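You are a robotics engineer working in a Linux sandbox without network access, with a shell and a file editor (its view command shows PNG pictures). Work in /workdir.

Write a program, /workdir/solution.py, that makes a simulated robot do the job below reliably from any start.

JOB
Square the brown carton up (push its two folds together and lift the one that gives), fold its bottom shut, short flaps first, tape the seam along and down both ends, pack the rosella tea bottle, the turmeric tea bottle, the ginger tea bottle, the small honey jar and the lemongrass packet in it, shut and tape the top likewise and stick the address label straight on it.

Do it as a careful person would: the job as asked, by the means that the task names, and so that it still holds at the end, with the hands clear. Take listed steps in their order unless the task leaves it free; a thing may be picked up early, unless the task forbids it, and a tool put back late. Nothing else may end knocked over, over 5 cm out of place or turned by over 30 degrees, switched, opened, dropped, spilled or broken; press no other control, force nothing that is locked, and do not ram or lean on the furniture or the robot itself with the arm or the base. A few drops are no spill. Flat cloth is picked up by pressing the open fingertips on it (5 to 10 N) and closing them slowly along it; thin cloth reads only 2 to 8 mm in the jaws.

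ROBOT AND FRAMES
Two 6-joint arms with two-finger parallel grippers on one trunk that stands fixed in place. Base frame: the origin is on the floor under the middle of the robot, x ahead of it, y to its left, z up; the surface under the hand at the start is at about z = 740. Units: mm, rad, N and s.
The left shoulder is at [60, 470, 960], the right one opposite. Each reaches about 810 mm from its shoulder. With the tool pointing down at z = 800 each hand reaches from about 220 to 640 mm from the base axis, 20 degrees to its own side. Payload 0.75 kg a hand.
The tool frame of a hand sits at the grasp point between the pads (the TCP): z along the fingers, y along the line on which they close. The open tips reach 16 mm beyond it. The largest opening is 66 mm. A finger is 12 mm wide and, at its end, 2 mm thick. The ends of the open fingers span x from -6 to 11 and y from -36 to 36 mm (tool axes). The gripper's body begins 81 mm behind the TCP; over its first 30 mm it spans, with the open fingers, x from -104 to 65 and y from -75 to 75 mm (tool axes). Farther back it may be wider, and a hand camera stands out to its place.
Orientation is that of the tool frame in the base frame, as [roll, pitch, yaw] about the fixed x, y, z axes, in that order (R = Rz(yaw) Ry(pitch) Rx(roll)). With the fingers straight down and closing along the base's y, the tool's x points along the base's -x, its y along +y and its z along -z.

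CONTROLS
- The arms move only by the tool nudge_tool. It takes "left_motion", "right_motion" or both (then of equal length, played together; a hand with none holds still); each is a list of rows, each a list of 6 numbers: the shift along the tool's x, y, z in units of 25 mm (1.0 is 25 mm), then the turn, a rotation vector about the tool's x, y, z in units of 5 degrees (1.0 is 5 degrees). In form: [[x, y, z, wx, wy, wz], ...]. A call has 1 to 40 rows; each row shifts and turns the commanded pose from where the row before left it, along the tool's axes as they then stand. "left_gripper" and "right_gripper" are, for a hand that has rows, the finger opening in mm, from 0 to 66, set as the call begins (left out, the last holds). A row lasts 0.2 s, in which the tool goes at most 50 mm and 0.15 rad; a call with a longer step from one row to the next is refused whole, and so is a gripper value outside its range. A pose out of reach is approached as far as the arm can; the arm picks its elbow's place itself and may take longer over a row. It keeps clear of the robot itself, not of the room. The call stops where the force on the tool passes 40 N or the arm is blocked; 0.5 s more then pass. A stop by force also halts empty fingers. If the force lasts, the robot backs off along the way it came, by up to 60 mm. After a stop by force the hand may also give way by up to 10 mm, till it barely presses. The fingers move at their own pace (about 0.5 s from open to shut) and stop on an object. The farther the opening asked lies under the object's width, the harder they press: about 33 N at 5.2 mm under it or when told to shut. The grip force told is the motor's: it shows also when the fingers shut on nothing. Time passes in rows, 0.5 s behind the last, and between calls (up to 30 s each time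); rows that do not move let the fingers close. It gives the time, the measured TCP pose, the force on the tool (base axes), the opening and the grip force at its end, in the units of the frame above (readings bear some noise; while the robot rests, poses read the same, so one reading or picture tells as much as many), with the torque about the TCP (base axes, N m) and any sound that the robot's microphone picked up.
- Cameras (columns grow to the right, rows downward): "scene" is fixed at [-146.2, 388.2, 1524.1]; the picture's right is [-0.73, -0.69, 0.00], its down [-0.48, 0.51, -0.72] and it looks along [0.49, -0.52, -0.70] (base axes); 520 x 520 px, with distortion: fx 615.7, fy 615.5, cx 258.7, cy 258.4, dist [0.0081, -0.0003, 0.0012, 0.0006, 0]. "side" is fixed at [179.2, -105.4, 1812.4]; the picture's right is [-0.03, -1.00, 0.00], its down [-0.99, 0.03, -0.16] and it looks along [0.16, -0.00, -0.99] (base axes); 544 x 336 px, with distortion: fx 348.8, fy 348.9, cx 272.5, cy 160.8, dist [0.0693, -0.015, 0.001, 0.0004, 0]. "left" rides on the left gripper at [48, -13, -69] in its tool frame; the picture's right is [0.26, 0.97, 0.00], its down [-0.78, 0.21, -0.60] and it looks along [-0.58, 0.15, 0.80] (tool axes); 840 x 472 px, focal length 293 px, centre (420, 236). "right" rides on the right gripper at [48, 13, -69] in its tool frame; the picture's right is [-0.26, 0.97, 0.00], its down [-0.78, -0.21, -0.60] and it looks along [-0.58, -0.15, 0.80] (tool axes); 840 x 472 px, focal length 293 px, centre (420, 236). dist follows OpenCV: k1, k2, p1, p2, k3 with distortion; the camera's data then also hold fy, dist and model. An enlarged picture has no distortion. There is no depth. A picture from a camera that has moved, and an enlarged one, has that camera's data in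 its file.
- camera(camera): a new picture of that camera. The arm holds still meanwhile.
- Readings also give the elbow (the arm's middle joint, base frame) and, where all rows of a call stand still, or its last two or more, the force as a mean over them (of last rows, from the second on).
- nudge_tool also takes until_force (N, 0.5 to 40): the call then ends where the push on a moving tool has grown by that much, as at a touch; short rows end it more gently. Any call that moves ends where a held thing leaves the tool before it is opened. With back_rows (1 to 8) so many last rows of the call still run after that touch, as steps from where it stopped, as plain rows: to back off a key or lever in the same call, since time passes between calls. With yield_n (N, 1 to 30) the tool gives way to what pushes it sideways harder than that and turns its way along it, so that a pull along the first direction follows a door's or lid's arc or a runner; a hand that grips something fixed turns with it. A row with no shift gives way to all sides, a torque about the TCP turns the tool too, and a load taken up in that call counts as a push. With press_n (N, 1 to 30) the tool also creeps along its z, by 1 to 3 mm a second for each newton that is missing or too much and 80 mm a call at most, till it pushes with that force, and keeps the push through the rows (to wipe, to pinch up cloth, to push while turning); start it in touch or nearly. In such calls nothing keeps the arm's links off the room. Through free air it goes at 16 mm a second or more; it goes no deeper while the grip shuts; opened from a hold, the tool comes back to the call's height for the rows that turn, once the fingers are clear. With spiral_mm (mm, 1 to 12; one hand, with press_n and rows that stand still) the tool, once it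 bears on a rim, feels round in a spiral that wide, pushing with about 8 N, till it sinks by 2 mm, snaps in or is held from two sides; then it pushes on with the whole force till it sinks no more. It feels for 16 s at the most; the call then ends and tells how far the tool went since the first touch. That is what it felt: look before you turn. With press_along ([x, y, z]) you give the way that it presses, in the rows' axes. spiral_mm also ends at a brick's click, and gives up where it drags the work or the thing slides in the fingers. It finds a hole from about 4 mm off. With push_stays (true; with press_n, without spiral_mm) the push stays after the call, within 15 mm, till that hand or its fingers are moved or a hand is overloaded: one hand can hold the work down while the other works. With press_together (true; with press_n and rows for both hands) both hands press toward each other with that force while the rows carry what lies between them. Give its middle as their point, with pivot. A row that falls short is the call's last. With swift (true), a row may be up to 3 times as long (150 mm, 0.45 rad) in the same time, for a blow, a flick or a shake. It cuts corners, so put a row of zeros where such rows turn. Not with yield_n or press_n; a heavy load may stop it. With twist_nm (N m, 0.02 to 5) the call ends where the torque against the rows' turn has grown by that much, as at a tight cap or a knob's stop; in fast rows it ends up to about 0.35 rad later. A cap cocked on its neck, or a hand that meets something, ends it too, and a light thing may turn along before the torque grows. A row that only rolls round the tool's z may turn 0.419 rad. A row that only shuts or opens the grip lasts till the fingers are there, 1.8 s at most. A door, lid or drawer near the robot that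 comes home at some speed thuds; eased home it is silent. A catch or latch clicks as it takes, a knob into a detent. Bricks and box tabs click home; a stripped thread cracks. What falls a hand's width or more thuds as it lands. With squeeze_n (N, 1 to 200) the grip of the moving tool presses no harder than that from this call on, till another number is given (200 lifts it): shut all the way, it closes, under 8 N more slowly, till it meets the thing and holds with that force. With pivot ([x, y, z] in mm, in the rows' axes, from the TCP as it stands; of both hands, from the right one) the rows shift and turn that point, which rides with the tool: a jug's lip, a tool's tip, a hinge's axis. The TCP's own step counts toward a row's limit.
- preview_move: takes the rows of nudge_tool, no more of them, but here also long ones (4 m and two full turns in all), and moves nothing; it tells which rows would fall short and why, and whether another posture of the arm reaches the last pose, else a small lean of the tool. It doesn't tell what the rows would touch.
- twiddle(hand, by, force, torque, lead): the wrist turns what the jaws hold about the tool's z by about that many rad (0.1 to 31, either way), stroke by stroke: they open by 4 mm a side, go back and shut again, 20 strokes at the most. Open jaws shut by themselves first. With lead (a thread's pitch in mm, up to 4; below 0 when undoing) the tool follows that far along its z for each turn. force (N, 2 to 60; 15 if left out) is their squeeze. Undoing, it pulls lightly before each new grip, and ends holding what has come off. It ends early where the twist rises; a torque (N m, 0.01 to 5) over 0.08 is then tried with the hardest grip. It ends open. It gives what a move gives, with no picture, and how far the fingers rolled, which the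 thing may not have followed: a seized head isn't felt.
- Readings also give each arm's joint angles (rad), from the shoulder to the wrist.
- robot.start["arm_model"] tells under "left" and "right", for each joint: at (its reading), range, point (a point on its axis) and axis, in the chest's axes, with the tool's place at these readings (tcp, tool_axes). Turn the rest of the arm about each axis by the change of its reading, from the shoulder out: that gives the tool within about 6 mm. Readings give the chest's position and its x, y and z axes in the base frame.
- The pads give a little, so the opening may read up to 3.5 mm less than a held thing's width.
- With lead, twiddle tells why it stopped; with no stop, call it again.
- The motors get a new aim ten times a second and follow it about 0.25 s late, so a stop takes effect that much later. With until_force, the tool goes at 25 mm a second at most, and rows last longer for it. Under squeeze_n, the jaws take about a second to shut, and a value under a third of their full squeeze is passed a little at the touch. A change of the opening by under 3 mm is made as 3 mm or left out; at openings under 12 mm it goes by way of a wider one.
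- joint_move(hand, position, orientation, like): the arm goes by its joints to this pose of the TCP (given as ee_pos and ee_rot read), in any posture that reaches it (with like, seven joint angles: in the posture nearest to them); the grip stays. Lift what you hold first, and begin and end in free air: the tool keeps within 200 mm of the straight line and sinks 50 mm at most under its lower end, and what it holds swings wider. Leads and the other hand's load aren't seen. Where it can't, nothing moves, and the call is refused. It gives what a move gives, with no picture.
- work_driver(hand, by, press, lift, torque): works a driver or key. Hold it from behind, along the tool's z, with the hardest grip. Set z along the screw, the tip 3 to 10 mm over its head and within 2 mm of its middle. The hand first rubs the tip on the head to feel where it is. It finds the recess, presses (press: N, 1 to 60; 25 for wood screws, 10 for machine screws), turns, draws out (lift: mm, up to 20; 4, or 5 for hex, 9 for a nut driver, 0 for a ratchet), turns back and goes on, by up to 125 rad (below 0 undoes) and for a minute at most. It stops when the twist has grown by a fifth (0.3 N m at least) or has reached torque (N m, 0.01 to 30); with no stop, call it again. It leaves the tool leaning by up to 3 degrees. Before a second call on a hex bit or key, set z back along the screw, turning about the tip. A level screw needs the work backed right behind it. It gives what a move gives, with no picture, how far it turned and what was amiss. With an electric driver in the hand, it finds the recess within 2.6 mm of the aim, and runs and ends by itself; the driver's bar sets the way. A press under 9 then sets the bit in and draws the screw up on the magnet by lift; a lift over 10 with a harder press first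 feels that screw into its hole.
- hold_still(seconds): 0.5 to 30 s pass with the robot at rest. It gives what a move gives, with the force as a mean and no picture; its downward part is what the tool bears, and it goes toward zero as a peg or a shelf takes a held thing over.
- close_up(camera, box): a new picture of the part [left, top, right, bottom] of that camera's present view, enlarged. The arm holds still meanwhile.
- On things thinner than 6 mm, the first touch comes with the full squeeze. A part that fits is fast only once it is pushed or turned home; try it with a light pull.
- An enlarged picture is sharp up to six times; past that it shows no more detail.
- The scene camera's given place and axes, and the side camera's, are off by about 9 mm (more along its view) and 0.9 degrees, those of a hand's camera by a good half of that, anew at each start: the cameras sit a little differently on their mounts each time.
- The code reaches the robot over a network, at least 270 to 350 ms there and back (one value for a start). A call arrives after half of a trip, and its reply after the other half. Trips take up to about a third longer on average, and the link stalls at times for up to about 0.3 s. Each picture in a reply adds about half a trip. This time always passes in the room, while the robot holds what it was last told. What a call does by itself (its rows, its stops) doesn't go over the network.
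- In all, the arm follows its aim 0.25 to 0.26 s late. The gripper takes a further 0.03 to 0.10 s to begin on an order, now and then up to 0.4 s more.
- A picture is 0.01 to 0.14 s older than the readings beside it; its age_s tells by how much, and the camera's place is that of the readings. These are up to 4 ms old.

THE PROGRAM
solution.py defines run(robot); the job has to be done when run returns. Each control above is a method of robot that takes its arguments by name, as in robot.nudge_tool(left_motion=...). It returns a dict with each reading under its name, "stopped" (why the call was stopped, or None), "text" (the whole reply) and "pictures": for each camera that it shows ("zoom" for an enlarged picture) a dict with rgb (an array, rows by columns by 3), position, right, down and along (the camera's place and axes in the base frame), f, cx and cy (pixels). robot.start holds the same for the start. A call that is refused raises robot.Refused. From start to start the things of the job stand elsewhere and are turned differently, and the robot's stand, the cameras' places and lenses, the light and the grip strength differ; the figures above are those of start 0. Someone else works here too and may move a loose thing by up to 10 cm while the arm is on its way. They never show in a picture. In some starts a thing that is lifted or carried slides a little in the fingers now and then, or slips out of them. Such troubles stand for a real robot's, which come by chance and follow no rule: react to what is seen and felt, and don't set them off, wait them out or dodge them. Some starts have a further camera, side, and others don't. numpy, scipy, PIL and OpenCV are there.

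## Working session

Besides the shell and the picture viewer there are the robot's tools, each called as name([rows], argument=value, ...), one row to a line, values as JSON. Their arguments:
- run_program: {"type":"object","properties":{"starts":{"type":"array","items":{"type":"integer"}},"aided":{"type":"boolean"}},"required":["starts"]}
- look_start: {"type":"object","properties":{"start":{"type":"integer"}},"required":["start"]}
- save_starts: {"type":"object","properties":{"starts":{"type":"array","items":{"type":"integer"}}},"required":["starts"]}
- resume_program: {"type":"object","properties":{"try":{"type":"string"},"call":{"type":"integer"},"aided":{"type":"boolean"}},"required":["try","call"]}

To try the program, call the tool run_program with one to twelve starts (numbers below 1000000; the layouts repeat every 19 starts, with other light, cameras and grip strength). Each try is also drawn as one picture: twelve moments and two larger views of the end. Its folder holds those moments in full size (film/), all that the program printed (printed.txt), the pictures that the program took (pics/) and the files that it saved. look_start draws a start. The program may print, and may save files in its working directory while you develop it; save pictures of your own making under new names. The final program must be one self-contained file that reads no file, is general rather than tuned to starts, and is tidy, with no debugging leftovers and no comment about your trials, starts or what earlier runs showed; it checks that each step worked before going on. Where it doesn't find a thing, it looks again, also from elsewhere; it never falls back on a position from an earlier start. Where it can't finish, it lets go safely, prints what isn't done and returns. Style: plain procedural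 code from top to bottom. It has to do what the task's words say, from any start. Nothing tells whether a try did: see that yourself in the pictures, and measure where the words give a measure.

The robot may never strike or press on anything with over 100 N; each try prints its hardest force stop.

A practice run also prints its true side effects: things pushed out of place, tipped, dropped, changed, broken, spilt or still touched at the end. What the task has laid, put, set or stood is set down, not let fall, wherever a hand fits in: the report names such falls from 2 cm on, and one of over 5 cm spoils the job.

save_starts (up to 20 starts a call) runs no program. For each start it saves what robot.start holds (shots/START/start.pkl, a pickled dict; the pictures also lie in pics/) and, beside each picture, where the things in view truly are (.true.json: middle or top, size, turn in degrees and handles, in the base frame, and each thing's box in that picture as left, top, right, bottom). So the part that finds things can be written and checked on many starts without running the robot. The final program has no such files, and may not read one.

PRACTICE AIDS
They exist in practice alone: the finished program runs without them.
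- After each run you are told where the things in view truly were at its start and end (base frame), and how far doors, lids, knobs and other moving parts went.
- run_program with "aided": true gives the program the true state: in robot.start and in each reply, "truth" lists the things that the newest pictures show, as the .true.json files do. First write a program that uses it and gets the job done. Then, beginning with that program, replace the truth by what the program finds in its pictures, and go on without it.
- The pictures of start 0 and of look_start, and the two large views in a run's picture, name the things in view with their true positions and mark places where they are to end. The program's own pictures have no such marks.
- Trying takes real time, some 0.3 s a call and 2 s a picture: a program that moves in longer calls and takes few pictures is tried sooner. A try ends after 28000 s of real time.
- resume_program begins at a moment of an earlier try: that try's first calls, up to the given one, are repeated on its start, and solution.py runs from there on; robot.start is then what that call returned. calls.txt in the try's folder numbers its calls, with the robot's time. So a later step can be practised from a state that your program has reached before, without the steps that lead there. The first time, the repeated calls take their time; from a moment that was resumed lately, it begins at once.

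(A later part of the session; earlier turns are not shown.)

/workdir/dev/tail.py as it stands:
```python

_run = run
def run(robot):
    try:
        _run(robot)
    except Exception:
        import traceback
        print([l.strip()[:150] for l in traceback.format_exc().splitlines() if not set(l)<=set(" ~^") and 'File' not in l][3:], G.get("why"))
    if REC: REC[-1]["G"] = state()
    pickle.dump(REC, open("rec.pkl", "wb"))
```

View /workdir/runs/051_start14/film.png

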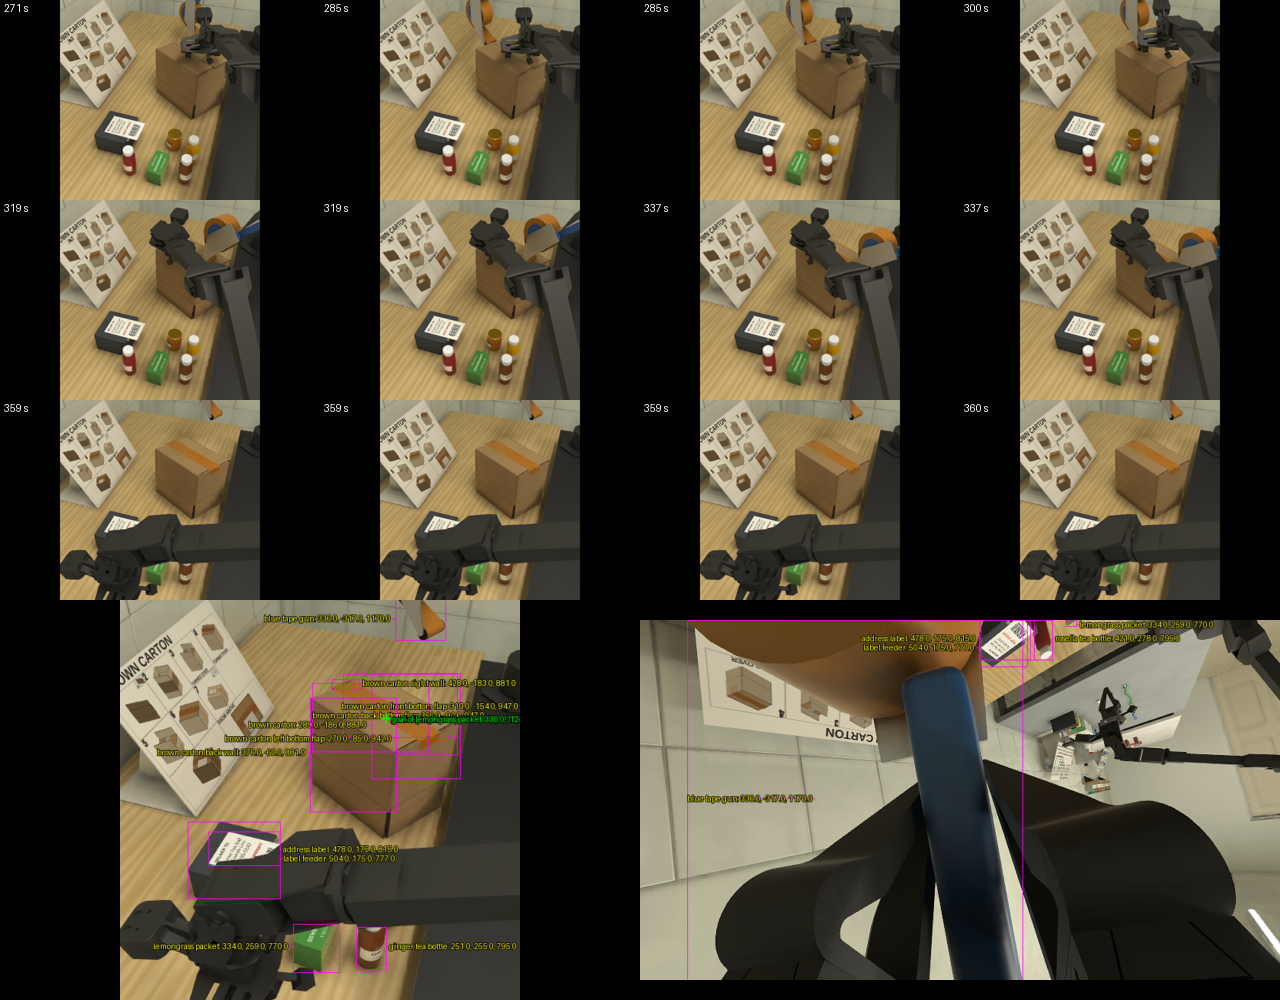

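```bash
cd /workdir/dev; ls; wc -l *.py; cat build.sh; cat lib.py
```

```text
build.sh
cal.py
cal0.py
cal10.pkl
cal14.pkl
cal19.pkl
cal5.pkl
cals.py
cam.py
chk.py
common.py
dbg.py
dry.py
e1.py
e10.py
e11.py
e12.py
e13.py
e14.py
e15.py
e16.py
e17.py
e18.py
e19.py
e2.py
e20.py
e21.py
e22.py
e23.py
e24.py
e25.py
e26.py
e27.py
e3.py
e4.py
e5.py
e6.py
e7.py
e8.py
e9.py
fit.py
fit2.py
fit3.py
fit4.py
fit5.py
fit6.py
fl.py
gun.py
ids.py
lay.py
lib.py
lib_old.py
log
mkcal.py
mkid.py
mkres.py
mont.py
off.py
ov.py
plat.py
rec.py
res.py
sq.py
st.py
t1.py
t2.py
t3.py
t4.py
t5.py
t6.py
t7.py
tail.py
tour.pkl
tour.py
up.py
vis0.py
    60 cal.py
    72 cal0.py
     6 cals.py
    59 cam.py
     8 chk.py
    33 common.py
    61 dbg.py
    49 dry.py
    25 e1.py
    30 e10.py
     7 e11.py
    16 e12.py
    26 e13.py
    14 e14.py
    26 e15.py
    12 e16.py
    16 e17.py
     7 e18.py
    24 e19.py
    30 e2.py
    10 e20.py
    24 e21.py
    23 e22.py
    11 e23.py
     4 e24.py
     6 e25.py
    18 e26.py
     5 e27.py
    65 e3.py
    69 e4.py
    64 e5.py
    45 e6.py
    77 e7.py
    41 e8.py
    28 e9.py
    41 fit.py
    20 fit2.py
    22 fit3.py
    18 fit4.py
    13 fit5.py
    16 fit6.py
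    47 fl.py
    86 gun.py
     3 ids.py
    29 lay.py
   304 lib.py
   287 lib_old.py
    15 mkcal.py
     6 mkid.py
    17 mkres.py
    25 mont.py
    22 off.py
    10 ov.py
    11 plat.py
    20 rec.py
     5 res.py
    24 sq.py
    59 st.py
    14 t1.py
    15 t2.py
    12 t3.py
    12 t4.py
    15 t5.py
    18 t6.py
    19 t7.py
    10 tail.py
    48 tour.py
    23 up.py
    24 vis0.py
  2381 total
#!/bin/sh
# usage: build.sh exp.py  -> solution.py
cd /workdir/dev; cat lib.py cam.py dbg.py cals.py "$@" tail.py > ../solution.py; python3 -m py_compile ../solution.py
import math
import numpy as np
import cv2
from scipy.spatial.transform import Rotation as Rot

TABLE = 740.0
X, Y, Z = np.eye(3)
rad = math.radians
deg = math.degrees
G = {"cmd": {}, "aim": {}, "way": {}, "push": {}, "load": {"left": None, "right": None}, "now": None, "robot": None,
     "point": {"left": np.zeros(3), "right": np.zeros(3)},
     "zero": {"left": np.zeros(6), "right": np.zeros(6)},
     "mount": {camera: np.zeros(6) for camera in ("left", "right", "scene", "side")}}
SHOULDER = {"left": np.array([60.0, 470.0, 960.0]), "right": np.array([60.0, -470.0, 960.0])}


class Trouble(Exception):
    pass


def unit(v):
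    v = np.asarray(v, float)
    return v / np.linalg.norm(v)


def rotv(axis, angle):
    return Rot.from_rotvec(unit(axis) * angle).as_matrix()


def pose(p, R=None):
    T = np.eye(4)
    T[:3, 3] = p
    if R is not None:
        T[:3, :3] = R
    return T


def at(T, p):
    return np.asarray(p, float) @ T[:3, :3].T + T[:3, 3]


def inv(T):
    return pose(-T[:3, :3].T @ T[:3, 3], T[:3, :3].T)


def shifted(T, d):
    return pose(T[:3, 3] + np.asarray(d, float), T[:3, :3])


def axes(z, x):
    """Tool axes with the fingers along z and the camera's side toward x."""
    z = unit(z)
    x = unit(np.asarray(x, float) - np.dot(x, z) * z)
    return np.column_stack([x, np.cross(z, x), z])


def down(heading, lean=0.0):
    """Fingers down, the back of the hand toward heading, the tips leaning that way."""
    h = np.array([math.cos(heading), math.sin(heading), 0.0])
    return axes(-Z * math.cos(lean) + h * math.sin(lean), -h * math.cos(lean) - Z * math.sin(lean))


def blend(A, B, t):
    w = Rot.from_matrix(A[:3, :3].T @ B[:3, :3]).as_rotvec()
    return pose(A[:3, 3] + t * (B[:3, 3] - A[:3, 3]), A[:3, :3] @ Rot.from_rotvec(w * t).as_matrix())


def turn_between(A, B):
    return Rot.from_matrix(A[:3, :3].T @ B[:3, :3]).magnitude()


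def Rx(a):
    c, s = math.cos(a), math.sin(a)
    return np.array([[1, 0, 0], [0, c, -s], [0, s, c]])


def Ry(a):
    c, s = math.cos(a), math.sin(a)
    return np.array([[c, 0, s], [0, 1, 0], [-s, 0, c]])


def Rz(a):
    c, s = math.cos(a), math.sin(a)
    return np.array([[c, -s, 0], [s, c, 0], [0, 0, 1]])


UPPER, FORE, HAND, BEND = 305.9, 300.0, 199.7, 0.1974
LIMITS = np.array([[-3.054, 3.054], [-1.815, 1.221], [0.2, 3.106], [-3.054, 3.054], [-1.832, 2.199], [-3.054, 3.054]])
STIFFNESS = np.array([67.0, 200.0, 240.0, 80.0, 140.0, 10.0])
TOOL = np.array([[0, 0, 1], [0, 1, 0], [-1, 0, 0]], float)


def fk(hand, q):
    """Tool pose, elbow and wrist for the six joint angles."""
    s = -1 if hand == "left" else 1
    R = Rz(s * q[0])
    elbow = SHOULDER[hand] + R @ Ry(q[1] + BEND) @ Z * UPPER
    R = R @ Ry(q[1] + q[2] - math.pi / 2)
    wrist = elbow + R @ X * FORE
    R = R @ Rx(s * q[3]) @ Ry(q[4]) @ Rx(s * q[5])
    return pose(wrist + R @ X * HAND, R @ TOOL), elbow, wrist


def ik(hand, T, flip=False):
    """Joint angles (elbow up) for a tool pose, or None where the wrist cannot get there."""
    s = -1 if hand == "left" else 1
    w = T[:3, 3] - T[:3, 2] * HAND - SHOULDER[hand]
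    d = np.linalg.norm(w)
    if not 60 < d < UPPER + FORE:
        return None
    heading = math.atan2(w[1], w[0])
    up = math.atan2(math.hypot(w[0], w[1]), w[2]) - math.acos((UPPER ** 2 + d * d - FORE ** 2) / (2 * UPPER * d))
    q1 = up - BEND
    q2 = math.pi - math.acos((UPPER ** 2 + FORE ** 2 - d * d) / (2 * UPPER * FORE)) + BEND
    M = (Rz(heading) @ Ry(q1 + q2 - math.pi / 2)).T @ T[:3, :3] @ TOOL.T
    k = -1 if flip else 1
    q4 = k * math.acos(np.clip(M[0, 0], -1, 1))
    q3 = math.atan2(k * M[1, 0], -k * M[2, 0])
    q5 = math.atan2(k * M[0, 1], k * M[0, 2])
    return np.array([s * heading, q1, q2, s * q3, q4, s * q5])


def within(q, margin):
    return (q > LIMITS[:, 0] + margin).all() and (q < LIMITS[:, 1] - margin).all()


def follow(hand, poses, q, margin=0.02):
    """The joints along a path from q on, or None if it leaves their range or makes the wrist jump."""
    out = []
    for T in poses:
        options = [a for a in (ik(hand, T), ik(hand, T, True)) if a is not None]
        if not options:
            return None
        new = min(options, key=lambda a: np.abs(a - q).sum())
        if np.abs(new - q).max() > 1.2 or not within(new - G["zero"][hand], margin):
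            G["why"] = (len(out), q.round(2).tolist(), new.round(2).tolist())
            return None
        q = new
        out.append(q)
    return np.array(out)


def read_joints(hand):
    return np.delete(np.array(G["now"][hand + "_joint angles"]), 2)


def read_tool(hand):
    now = G["now"]
    return pose(now[hand + "_ee_pos"], Rot.from_euler("xyz", now[hand + "_ee_rot"]).as_matrix())


def joints(hand):
    return read_joints(hand) + G["zero"][hand]


def tool(hand):
    """Where the tool truly is: its reading, corrected by the joints' zeros."""
    return fk(hand, joints(hand))[0] @ inv(fk(hand, read_joints(hand))[0]) @ read_tool(hand)


def force(hand):
    return np.array(G["now"][hand + "_contact_force"])


def gap(hand):
    return G["now"][hand + "_finger_gap"]


def call(name, **args):
    reply = getattr(G["robot"], name)(**args)
    if "left_ee_pos" in reply:
        G["now"] = reply
    G["last"] = reply
    return reply


def jacobian(hand, q, point=(0, 0, 0)):
    """How a point that rides with the tool shifts (mm) and turns for each joint's turn."""
    T = fk(hand, q)[0]
    moved = [fk(hand, q + 1e-5 * e)[0] for e in np.eye(6)]
    return np.array([np.r_[at(M, point) - at(T, point), Rot.from_matrix(M[:3, :3] @ T[:3, :3].T).as_rotvec()] for M in moved]).T / 1e-5


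def lag(hand, q, way):
    """How far the joints rest off their command, by sag and friction, after turning that way (-1 to 1)."""
    T, elbow, wrist = fk(hand, q)
    turn = q[0] * (-1 if hand == "left" else 1)
    e, w, t = ((p - SHOULDER[hand]) @ [math.cos(turn), math.sin(turn), 0] for p in (elbow, wrist, T[:3, 3]))
    upper, fore = (0.5 * e + w + 0.3 * t) / 1.8, (w + 0.4 * t) / 1.4 - e
    sag = np.array([0, 52e-6 * upper, 24e-6 * fore, 0, 0, 0])
    friction = np.array([0.0025, 38e-6 * abs(upper), 24e-6 * abs(fore), 0.002, 0.0035, 0.001])
    return sag - friction * way


def give(hand, q, push):
    """The joints' lead that makes the tool push with that force (N), its load's weight borne."""
    torque = jacobian(hand, q, G["point"][hand])[:3].T @ push if np.any(push) else np.zeros(6)
    if G["load"][hand]:
        weight, point = G["load"][hand]
        torque += jacobian(hand, q, point)[2] * weight
    return torque / 1000 / STIFFNESS


def count(a, b, step, turn):
    return max(1, math.ceil(np.linalg.norm(b[:3, 3] - a[:3, 3]) / step), math.ceil(turn_between(a, b) / turn))


def rows(start, poses):
    out = []
    for T in poses:
        D = inv(start) @ T
        out.append([float(v) for v in np.r_[D[:3, 3] / 25, Rot.from_matrix(D[:3, :3]).as_rotvec() / rad(5)]])
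        start = T
    return out


def per_hand(value, hand, default=None):
    return value.get(hand, default) if isinstance(value, dict) else default if value is None else value


def move(left=None, right=None, step=25.0, turn=0.11, grip=None, push=None, rest=0, **options):
    """Straight moves through the given poses; two hands' lists are played side by side.

    The commands lead the poses by the joints' sag and friction and by what the push at the end takes."""
    goals = {h: g if isinstance(g, list) else [g] for h, g in (("left", left), ("right", right)) if g is not None}
    poses = {h: [G["aim"][h]] for h in goals}
    for i in range(max(len(g) for g in goals.values())):
        ends = {h: (poses[h][-1], g[min(i, len(g) - 1)]) for h, g in goals.items()}
        n = max(count(a, b, step, turn) for a, b in ends.values())
        for h, (a, b) in ends.items():
            poses[h] += [blend(a, b, (k + 1) / n) for k in range(n)]
    plan = {}
    for h in goals:
        qs = follow(h, poses[h] + [poses[h][-1]] * rest, joints(h))
        if qs is None:
            raise Trouble(f"the {h} hand cannot reach {np.round(poses[h][-1][:3, 3])}")
        way, before, after = G["way"][h], G["push"][h], np.array(per_hand(push, h, np.zeros(3)), float)
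        plan[h] = []
        for k in range(1, len(qs)):
            way = np.clip(way + (qs[k] - qs[k - 1]) / 0.001, -1, 1)
            now = before + (after - before) * min(1, k / min(3, len(qs) - 1))
            q = qs[k] - lag(h, qs[k], way) + give(h, qs[k], now) - G["zero"][h]
            plan[h].append((fk(h, q)[0], fk(h, qs[k])[0], way, now))
    for i in range(0, len(plan[h]), 40):
        args = dict(options)
        for h in plan:
            args[h + "_motion"] = rows(G["cmd"][h], [p[0] for p in plan[h][i:i + 40]])
            if per_hand(grip, h) is not None:
                args[h + "_gripper"] = float(per_hand(grip, h))
        reply = call("nudge_tool", **args)
        reply["stopped"] = reply["stopped"] or next((k for k in reply if "out of reach" in k), None)
        if reply["stopped"]:
            forget()
            return reply["stopped"]
        for h in plan:
            G["cmd"][h], G["aim"][h], G["way"][h], G["push"][h] = plan[h][i:i + 40][-1]
    return None


def forget():
    """After a stop the commands are where the hands are."""
    for h in SHOULDER:
        G["cmd"][h], G["aim"][h], G["way"][h], G["push"][h] = read_tool(h), tool(h), np.zeros(6), np.zeros(3)


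def mv(hand, goal, **options):
    return move(**{hand: goal}, **options)


def rel(hand, shift, **options):
    return mv(hand, shifted(G["aim"][hand], shift), **options)


def arc(hand, goal):
    """Poses from the present aim to the goal with the joints turning evenly."""
    a, b = ik(hand, G["aim"][hand]), ik(hand, goal)
    if a is None or b is None:
        raise Trouble(f"the {hand} hand cannot reach {np.round(goal[:3, 3])}")
    n = max(1, math.ceil(np.abs(b - a).max() / 0.1))
    return [fk(hand, a + (b - a) * (i + 1) / n)[0] for i in range(n)]


def travel(left=None, right=None, **options):
    goals = {h: arc(h, g) for h, g in (("left", left), ("right", right)) if g is not None}
    return move(**goals, step=36, turn=0.12, **options)


def swing(hand, T, flip=False):
    q = ik(hand, T, flip)
    way = np.sign(q - joints(hand))
    q = q - lag(hand, q, way) - G["zero"][hand]
    C = fk(hand, q)[0]
    call("joint_move", hand=hand, position=[float(v) for v in C[:3, 3]],
         orientation=[float(v) for v in Rot.from_matrix(C[:3, :3]).as_euler("xyz")],
         like=[float(v) for v in np.insert(q, 2, 0)])
    G["cmd"][hand], G["aim"][hand], G["way"][hand], G["push"][hand] = C, T, way, np.zeros(3)


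def begin(robot):
    G["robot"] = robot
    G["now"] = G["last"] = robot.start
    if "left_ee_pos" not in robot.start:
        call("hold_still", seconds=0.5)
    forget()
```

```bash
cd /workdir/dev; cat common.py sq.py st.py up.py fl.py
```

```text
def tip(p,z,R): return pose(np.r_[p[:2],z]-16*R[:,2],R)
def CF():
    c=truth('brown carton'); return pose(c['centre'],Rz(rad(c['yaw'])))
def gs(tag):
    st(tag,['right']); g=truth('tape gun')
    if g: print('   gun',g['centre'],g['yaw'],g['tilt'],g['handles'])
    for n,t in truth().items():
        if 'tape' in n and 'gun' not in n: print('   ',t)
def feel(hand,T,depth=8):
    """lower onto a surface expected at T; returns offset of touch from T"""
    mv(hand,[shifted(T,[0,0,12]),shifted(T,[0,0,-depth])],step=6)
    return tool(hand)[2,3]-T[2,3]
def touch(hand,T,depth=6,above=14):
    """Lower onto a surface expected at T; returns how far above T the tool came to rest."""
    mv(hand,shifted(T,[0,0,above]),step=15)
    mv(hand,shifted(T,[0,0,-depth]),step=3)
    return tool(hand)[2,3]-T[2,3]
def settle(hand,T,tol=1.0,mask=(1,1,1)):
    """Go to T and correct the aim by the readings; returns the aim's offset."""
    off=np.zeros(3)
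    for _ in range(3):
        mv(hand,shifted(T,off),step=6)
        e=(T[:3,3]-tool(hand)[:3,3])*mask
        if np.abs(e).max()<tol: break
        off+=e
    return off
def start2():
    swing('left',pose([330,150,950],down(rad(-60)))); swing('right',pose([350,-300,950],down(rad(30))))
def finger(p,z,R,side,w=66):
    """pose with the tip of one finger (side = +-1 along tool y) at p"""
    return pose(np.r_[p[:2],z]-R@[0,side*w/2,16],R)
def ang(name):
    t=truth(name); return t['now'] if t else None
CORNER=np.array([-6,0,16.])
def folds(th,ps):
    th,ps=rad(th),rad(ps)
    return 220*np.array([0,math.cos(ps),math.sin(ps)]), 150*np.array([0,-math.cos(th-ps),math.sin(th-ps)])
def crack(hover=4.5,leanL=12,leanR=22,F=18):
    start2(); C=CF()
    RL=down(rad(-90),rad(leanL)); RR=down(rad(90),rad(leanR))
    travel(left=tip(at(C,[-121,0,0]),870,RL),right=tip(at(C,[276,0,0]),790,RR),grip=0)
    T=tip(at(C,[-121,0,0]),740+6*math.sin(rad(leanL)),RL); dl=touch('left',T,4)
    L0=shifted(T,[0,0,dl-2]); mv('left',L0)
    z0=740+6*math.sin(rad(leanR))
    T=tip(at(C,[276,0,0]),z0,RR); dz=touch('right',T,2)
    off=settle('right',tip(at(C,[271,0,0]),z0+dz+hover,RR),0.6)
    R0=shifted(tip(at(C,[254,0,0]),z0+dz+hover,RR),off)
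    mv('right',R0,step=3)
    for f in (F/2,F):
        move(left=L0,right=R0,push={'left':[0,-0.85*f,-7],'right':[0,f,0]},rest=2)
    mv('right',shifted(R0,[0,3,35]),push=[0,F,0],step=3); st('lift'); cs()
    a0,c0=folds(16.4,0)
    G['A0']=at(tool('left'),CORNER)-a0; G['C0']=at(tool('right'),CORNER)-c0
def squeeze(th,ps,ll,lr,F,dy=0):
    a,c=folds(th,ps); A=G['A0']+a+[0,dy,0]; C=G['C0']+c+[0,dy,0]; d=unit(A-C)*F
    RL=down(rad(-90),rad(ll)); RR=down(rad(90),rad(lr))
    move(left=pose(A-RL@CORNER,RL),right=pose(C-RR@CORNER,RR),push={'left':-d,'right':d},step=8,turn=0.04); st(f'{th},{ps}'); cs()
HANDS=(('left',1),('right',-1))
def look(n,P=None,r=240):
    zoom(n,[350,-170,850] if P is None else P,r); cs(n)
def flatten(top,hold):
    crack()
    for a in ((30,4,18,22,14,-20),(45,6,28,20,11,-50),(60,6,40,20,8,-85),(75,6,46,20,6,-120),(84,4,50,20,5,-150)): squeeze(*a)
    RR=down(rad(90),rad(20))
    def go(th,F):
        C=G['C0']+folds(th,0)[1]+[0,-150,0]
        mv('right',pose(C-RR@CORNER,RR),push=F,step=8); st(f'{th}',['right']); cs()
    go(88,[0,4,-12])
    rel('left',[0,90,60]); cs('left off')
    for th,F in ((100,[0,3,-12]),(115,[0,2,-11]),(top,[0,0,-9])): go(th,F)
    call('hold_still',seconds=hold); cs('held')
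    go(115,[0,0,-4]); go(100,[0,0,-1]); go(88,[0,0,0])
    rel('right',[0,-25,25],step=8); look('z1')
def clamp(c,yaw,phi,inc,off,half=113,skew=rad(-45)):
    """poses of both hands on the short walls; c carton middle, off grip point in the carton's (rotating) frame"""
    B=Rz(yaw)@Ry(phi); out={}
    for h,s in HANDS:
        R=B@Ry(skew)@down(-s*math.pi/2,math.pi/2-inc)
        out[h]=pose(c+B@(np.array(off)+[0,s*half,0])-R@[-6*np.clip(inc/0.15,-1,1),0,16],R)
    return out
def squeezing(yaw,F): return {h:Rz(yaw)@[0,-s*F,0] for h,s in HANDS}
def stand(goal,F=7):
    t=truth('brown carton'); yaw=rad(t['yaw']+90); th=rad(ang('left wall') or 90)
    c=np.array(t['centre'])+Rz(yaw)@[0,-75*math.cos(th),74]
    off=[-5,0,20]; inc=rad(35)
    a=clamp(c,yaw,0,inc,off,140)
    travel(**{h:shifted(T,[0,0,110]) for h,T in a.items()},grip=66)
    move(**a); move(**clamp(c,yaw,0,inc,off,113),step=8); st('near'); cs()
    move(**clamp(c,yaw,0,inc,off,110),push=squeezing(yaw,F),rest=4); st('clamp'); look('z1')
    move(**clamp(c+[0,0,50],yaw,0,inc,off,110),push=squeezing(yaw,F),step=10); st('lift'); cs()
    top=np.array([goal[0],goal[1],925.])
    path=[clamp(c+[0,0,50]+(top-c-[0,0,50])*min(1,k/6),yaw*(1-k/9),rad(10*k),inc,off,110) for k in range(1,10)]
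    move(**{h:[p[h] for p in path] for h,s in HANDS},push=squeezing(0,F),step=15,turn=0.09); st('turned'); look('z2')
    e=np.array([goal[0],goal[1],879.])
    move(**clamp(e,0,rad(90),inc,off,110),push=squeezing(0,F),step=8); st('down'); cs()
    move(**clamp(e,0,rad(90),inc,off,140),step=8); look('z3'); print(truth('brown carton'),truth('inside'))
def BOX(rim=946):
    """frame at the middle of the rim, y along the seam"""
    t=truth('inside')
    yaw=(t['yaw']+180)%180-90
    return pose([t['top'][0],t['top'][1],rim],Rz(rad(yaw)))
def short_pose(B,s,phi,r,lean,clear=0):
    R=down(-s*math.pi/2,lean)
    d=np.array([0,-s*math.sin(phi),math.cos(phi)]); n=np.array([0,s*math.cos(phi),math.sin(phi)])
    p=np.array([0,s*106.5,-3.5])+r*d+(3.5+clear+6*abs(n@R[:,0]))*n
    return B@pose(p-16*R[:,2],R),-B[:3,:3]@n
def shorts(B,top=135,hold=8,r=42,F=4):
    def go(phis,lean,F,clear=0,**k):
        P={h:[short_pose(B,s,rad(p),r,rad(lean),clear) for p in phis] for h,s in HANDS}
        move(**{h:[p[0] for p in P[h]] for h in P},push={h:P[h][-1][1]*F for h in P},**k); st(f's{phis[-1]}'); cs()
    go([0],45,0,25,grip=0)
    go([0],45,0,2,step=8)
    go([10,20,30],42,2,step=6); go([45,60],36,F,step=6); go([75,90],30,F,step=6); go([105,120,top],25,F,step=6)
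    look('z4'); call('hold_still',seconds=hold); cs('held')
    go([120,100,80],25,0,step=8)
    move(**{h:shifted(G['aim'][h],B[:3,:3]@[0,s*70,70]) for h,s in HANDS}); look('z5')
WORK=pose([340,-120,947],Rz(rad(64.5)))
def standup(W=WORK):
    t=truth('brown carton'); yaw=rad(t['yaw']+90); th=rad(ang('left wall') or 90)
    c0=np.array(t['centre'])+Rz(yaw)@[0,-150*math.cos(th),76]
    de=rad(30); R0=Ry(rad(10))@axes([math.cos(de),-math.sin(de),0],Y)
    def hand(c,yaw,phi,back=0):
        B=pose(c,Rz(yaw)@Ry(phi)); return B@pose([-130,15,77],R0)@pose([0,0,-back])
    rel('left',[0,20,130]); rel('right',[-40,-120,80])
    travel(left=shifted(hand(c0,yaw,0,45),[0,0,110]),grip=40)
    mv('left',hand(c0,yaw,0,45),step=12)
    mv('left',hand(c0,yaw,0),step=8)
    rel('left',[0,0,0],grip=0,rest=4); st('pinch',['left']); cs()
    G['load']['left']=(1.1,[0,0,110])
    goal=W[:3,3]*[1,1,0]; y1=math.atan2(W[1,0],W[0,0]); path=[]
    for k in range(0,10):
        phi=rad(83*k/9); s=k/9
        w=min(1,2*s); c=c0*(1-w)+np.array([330,-50,0])*w; c[2]=740+78*math.cos(phi+0.1)+140*math.sin(phi+0.1)+25
        path.append(hand(c,yaw*(1-s),phi))
    for s in (0.25,0.5,0.75,1): path.append(hand(np.array([330,-50,0])*(1-s*s)+goal*s*s+[0,0,900],y1*s,phi))
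    mv('left',path,step=15,turn=0.08); st('carried',['left']); cs()
    mv('left',hand(goal+[0,0,880],y1,rad(83)),step=6); st('down',['left']); cs()
    G['load']['left']=None
    rel('left',[0,0,0],grip=30,rest=4); mv('left',hand(goal+[0,0,880],y1,rad(83),60),step=10); look('z11'); print(truth('brown carton'),truth('inside'))
def BOX(rim=947):
    """frame at the middle of the rim, y along the seam"""
    t=truth('brown carton'); th=rad(ang('left wall') or ang('right wall') or 90)
    R=Rz(rad(t['yaw']+90)); c=np.array(t['centre'])+R@[76,-75*math.cos(th),0]
    return pose([c[0],c[1],rim],R)
def edge_on(out,lean,side):
    """hand leaning toward out (its closing axis in that plane), the camera toward side"""
    return axes(-Z*math.cos(lean)-np.asarray(out)*math.sin(lean),side)
def flap_tip(B,out,half,drop,phi,r,R,clear=0,along=0):
    out=np.asarray(out,float)
    d=Z*math.cos(phi)-out*math.sin(phi); n=out*math.cos(phi)+Z*math.sin(phi)
    p=out*half-Z*drop+r*d+(2+clear)*n+along*np.cross(Z,out)
    return B@pose(p-R@[2,0,15],R),-B[:3,:3]@n
def shorts(B,top=127,r=52,F=4):
    R={'left':edge_on(Y,rad(22),-X),'right':edge_on(-Y,rad(14),-X)}
    def go(phis,F,clear=0,up=0,**k):
        P={h:[flap_tip(B,s*Y,111.5,3.5,rad(p),r,R[h],clear) for p in phis] for h,s in HANDS}
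        move(**{h:[shifted(p[0],[0,0,up]) for p in P[h]] for h in P},push={h:P[h][-1][1]*F for h in P},**k); st(f's{phis[-1]}'); cs()
    travel(**{h:shifted(flap_tip(B,s*Y,111.5,3.5,0,r,R[h],30)[0],[0,0,50]) for h,s in HANDS},grip=0)
    go([0],0,25)
    go([0],0,4,step=8)
    go([10,20],F/2,step=6); go([30,45],F,step=6); look('z2',B[:3,3]); go([60,75,90],F,step=6); go([105,115,top],F,step=6)
    look('z3',B[:3,3])
    go([115,100,90,80],0,step=8)
    move(**{h:shifted(G['aim'][h],B[:3,:3]@[0,s*30,0]+[0,s*25,90]) for h,s in HANDS}); look('z4',B[:3,3])
def facing(hand,p,lean,turn=0):
    d=np.asarray(p)-SHOULDER[hand]
    return down(math.atan2(d[1],d[0])+turn,lean)
def longs(B,r=52,F=4):
    R={h:B[:3,:3].T@facing(h,B[:3,3],rad(40)) for h,s in HANDS}
    def go(phis,F,clear=0,**k):
        P={h:[flap_tip(B,s*X,76.8,0,rad(p),r,R[h],clear) for p in phis] for h,s in HANDS}
        move(**{h:[p[0] for p in P[h]] for h in P},push={h:P[h][-1][1]*F for h in P},**k); st(f'l{phis[-1]}'); cs()
    travel(**{h:shifted(flap_tip(B,s*X,76.8,0,0,r,R[h],35)[0],[0,0,55]) for h,s in HANDS},grip=0)
    go([0],0,30)
    go([0],0,4,step=8)
    go([10,20],F*.7,step=6); go([30,45],F,step=6); look('z5',B[:3,3]); go([60,75],F,step=6); go([90],F+2,step=6)
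    look('z6',B[:3,3])
    go([75,60,45],0,step=8)
    move(**{h:shifted(G['aim'][h],B[:3,:3]@[s*30,0,50]) for h,s in HANDS}); look('z7',B[:3,3])
def straddle(B,y=20,F=16):
    R=facing('left',B[:3,3],rad(40))
    def T(z): return pose(at(B,[0,y,z])-R@[4,0,16],R)
    mv('left',T(65),grip=66,rest=2)
    for z,f in ((40,2),(20,F/2),(4,F*.8),(2,F)):
        mv('left',T(z),push=[0,0,-f],step=5); st(f'hold{z}',['left']); cs()
    look('z8',B[:3,3])
```

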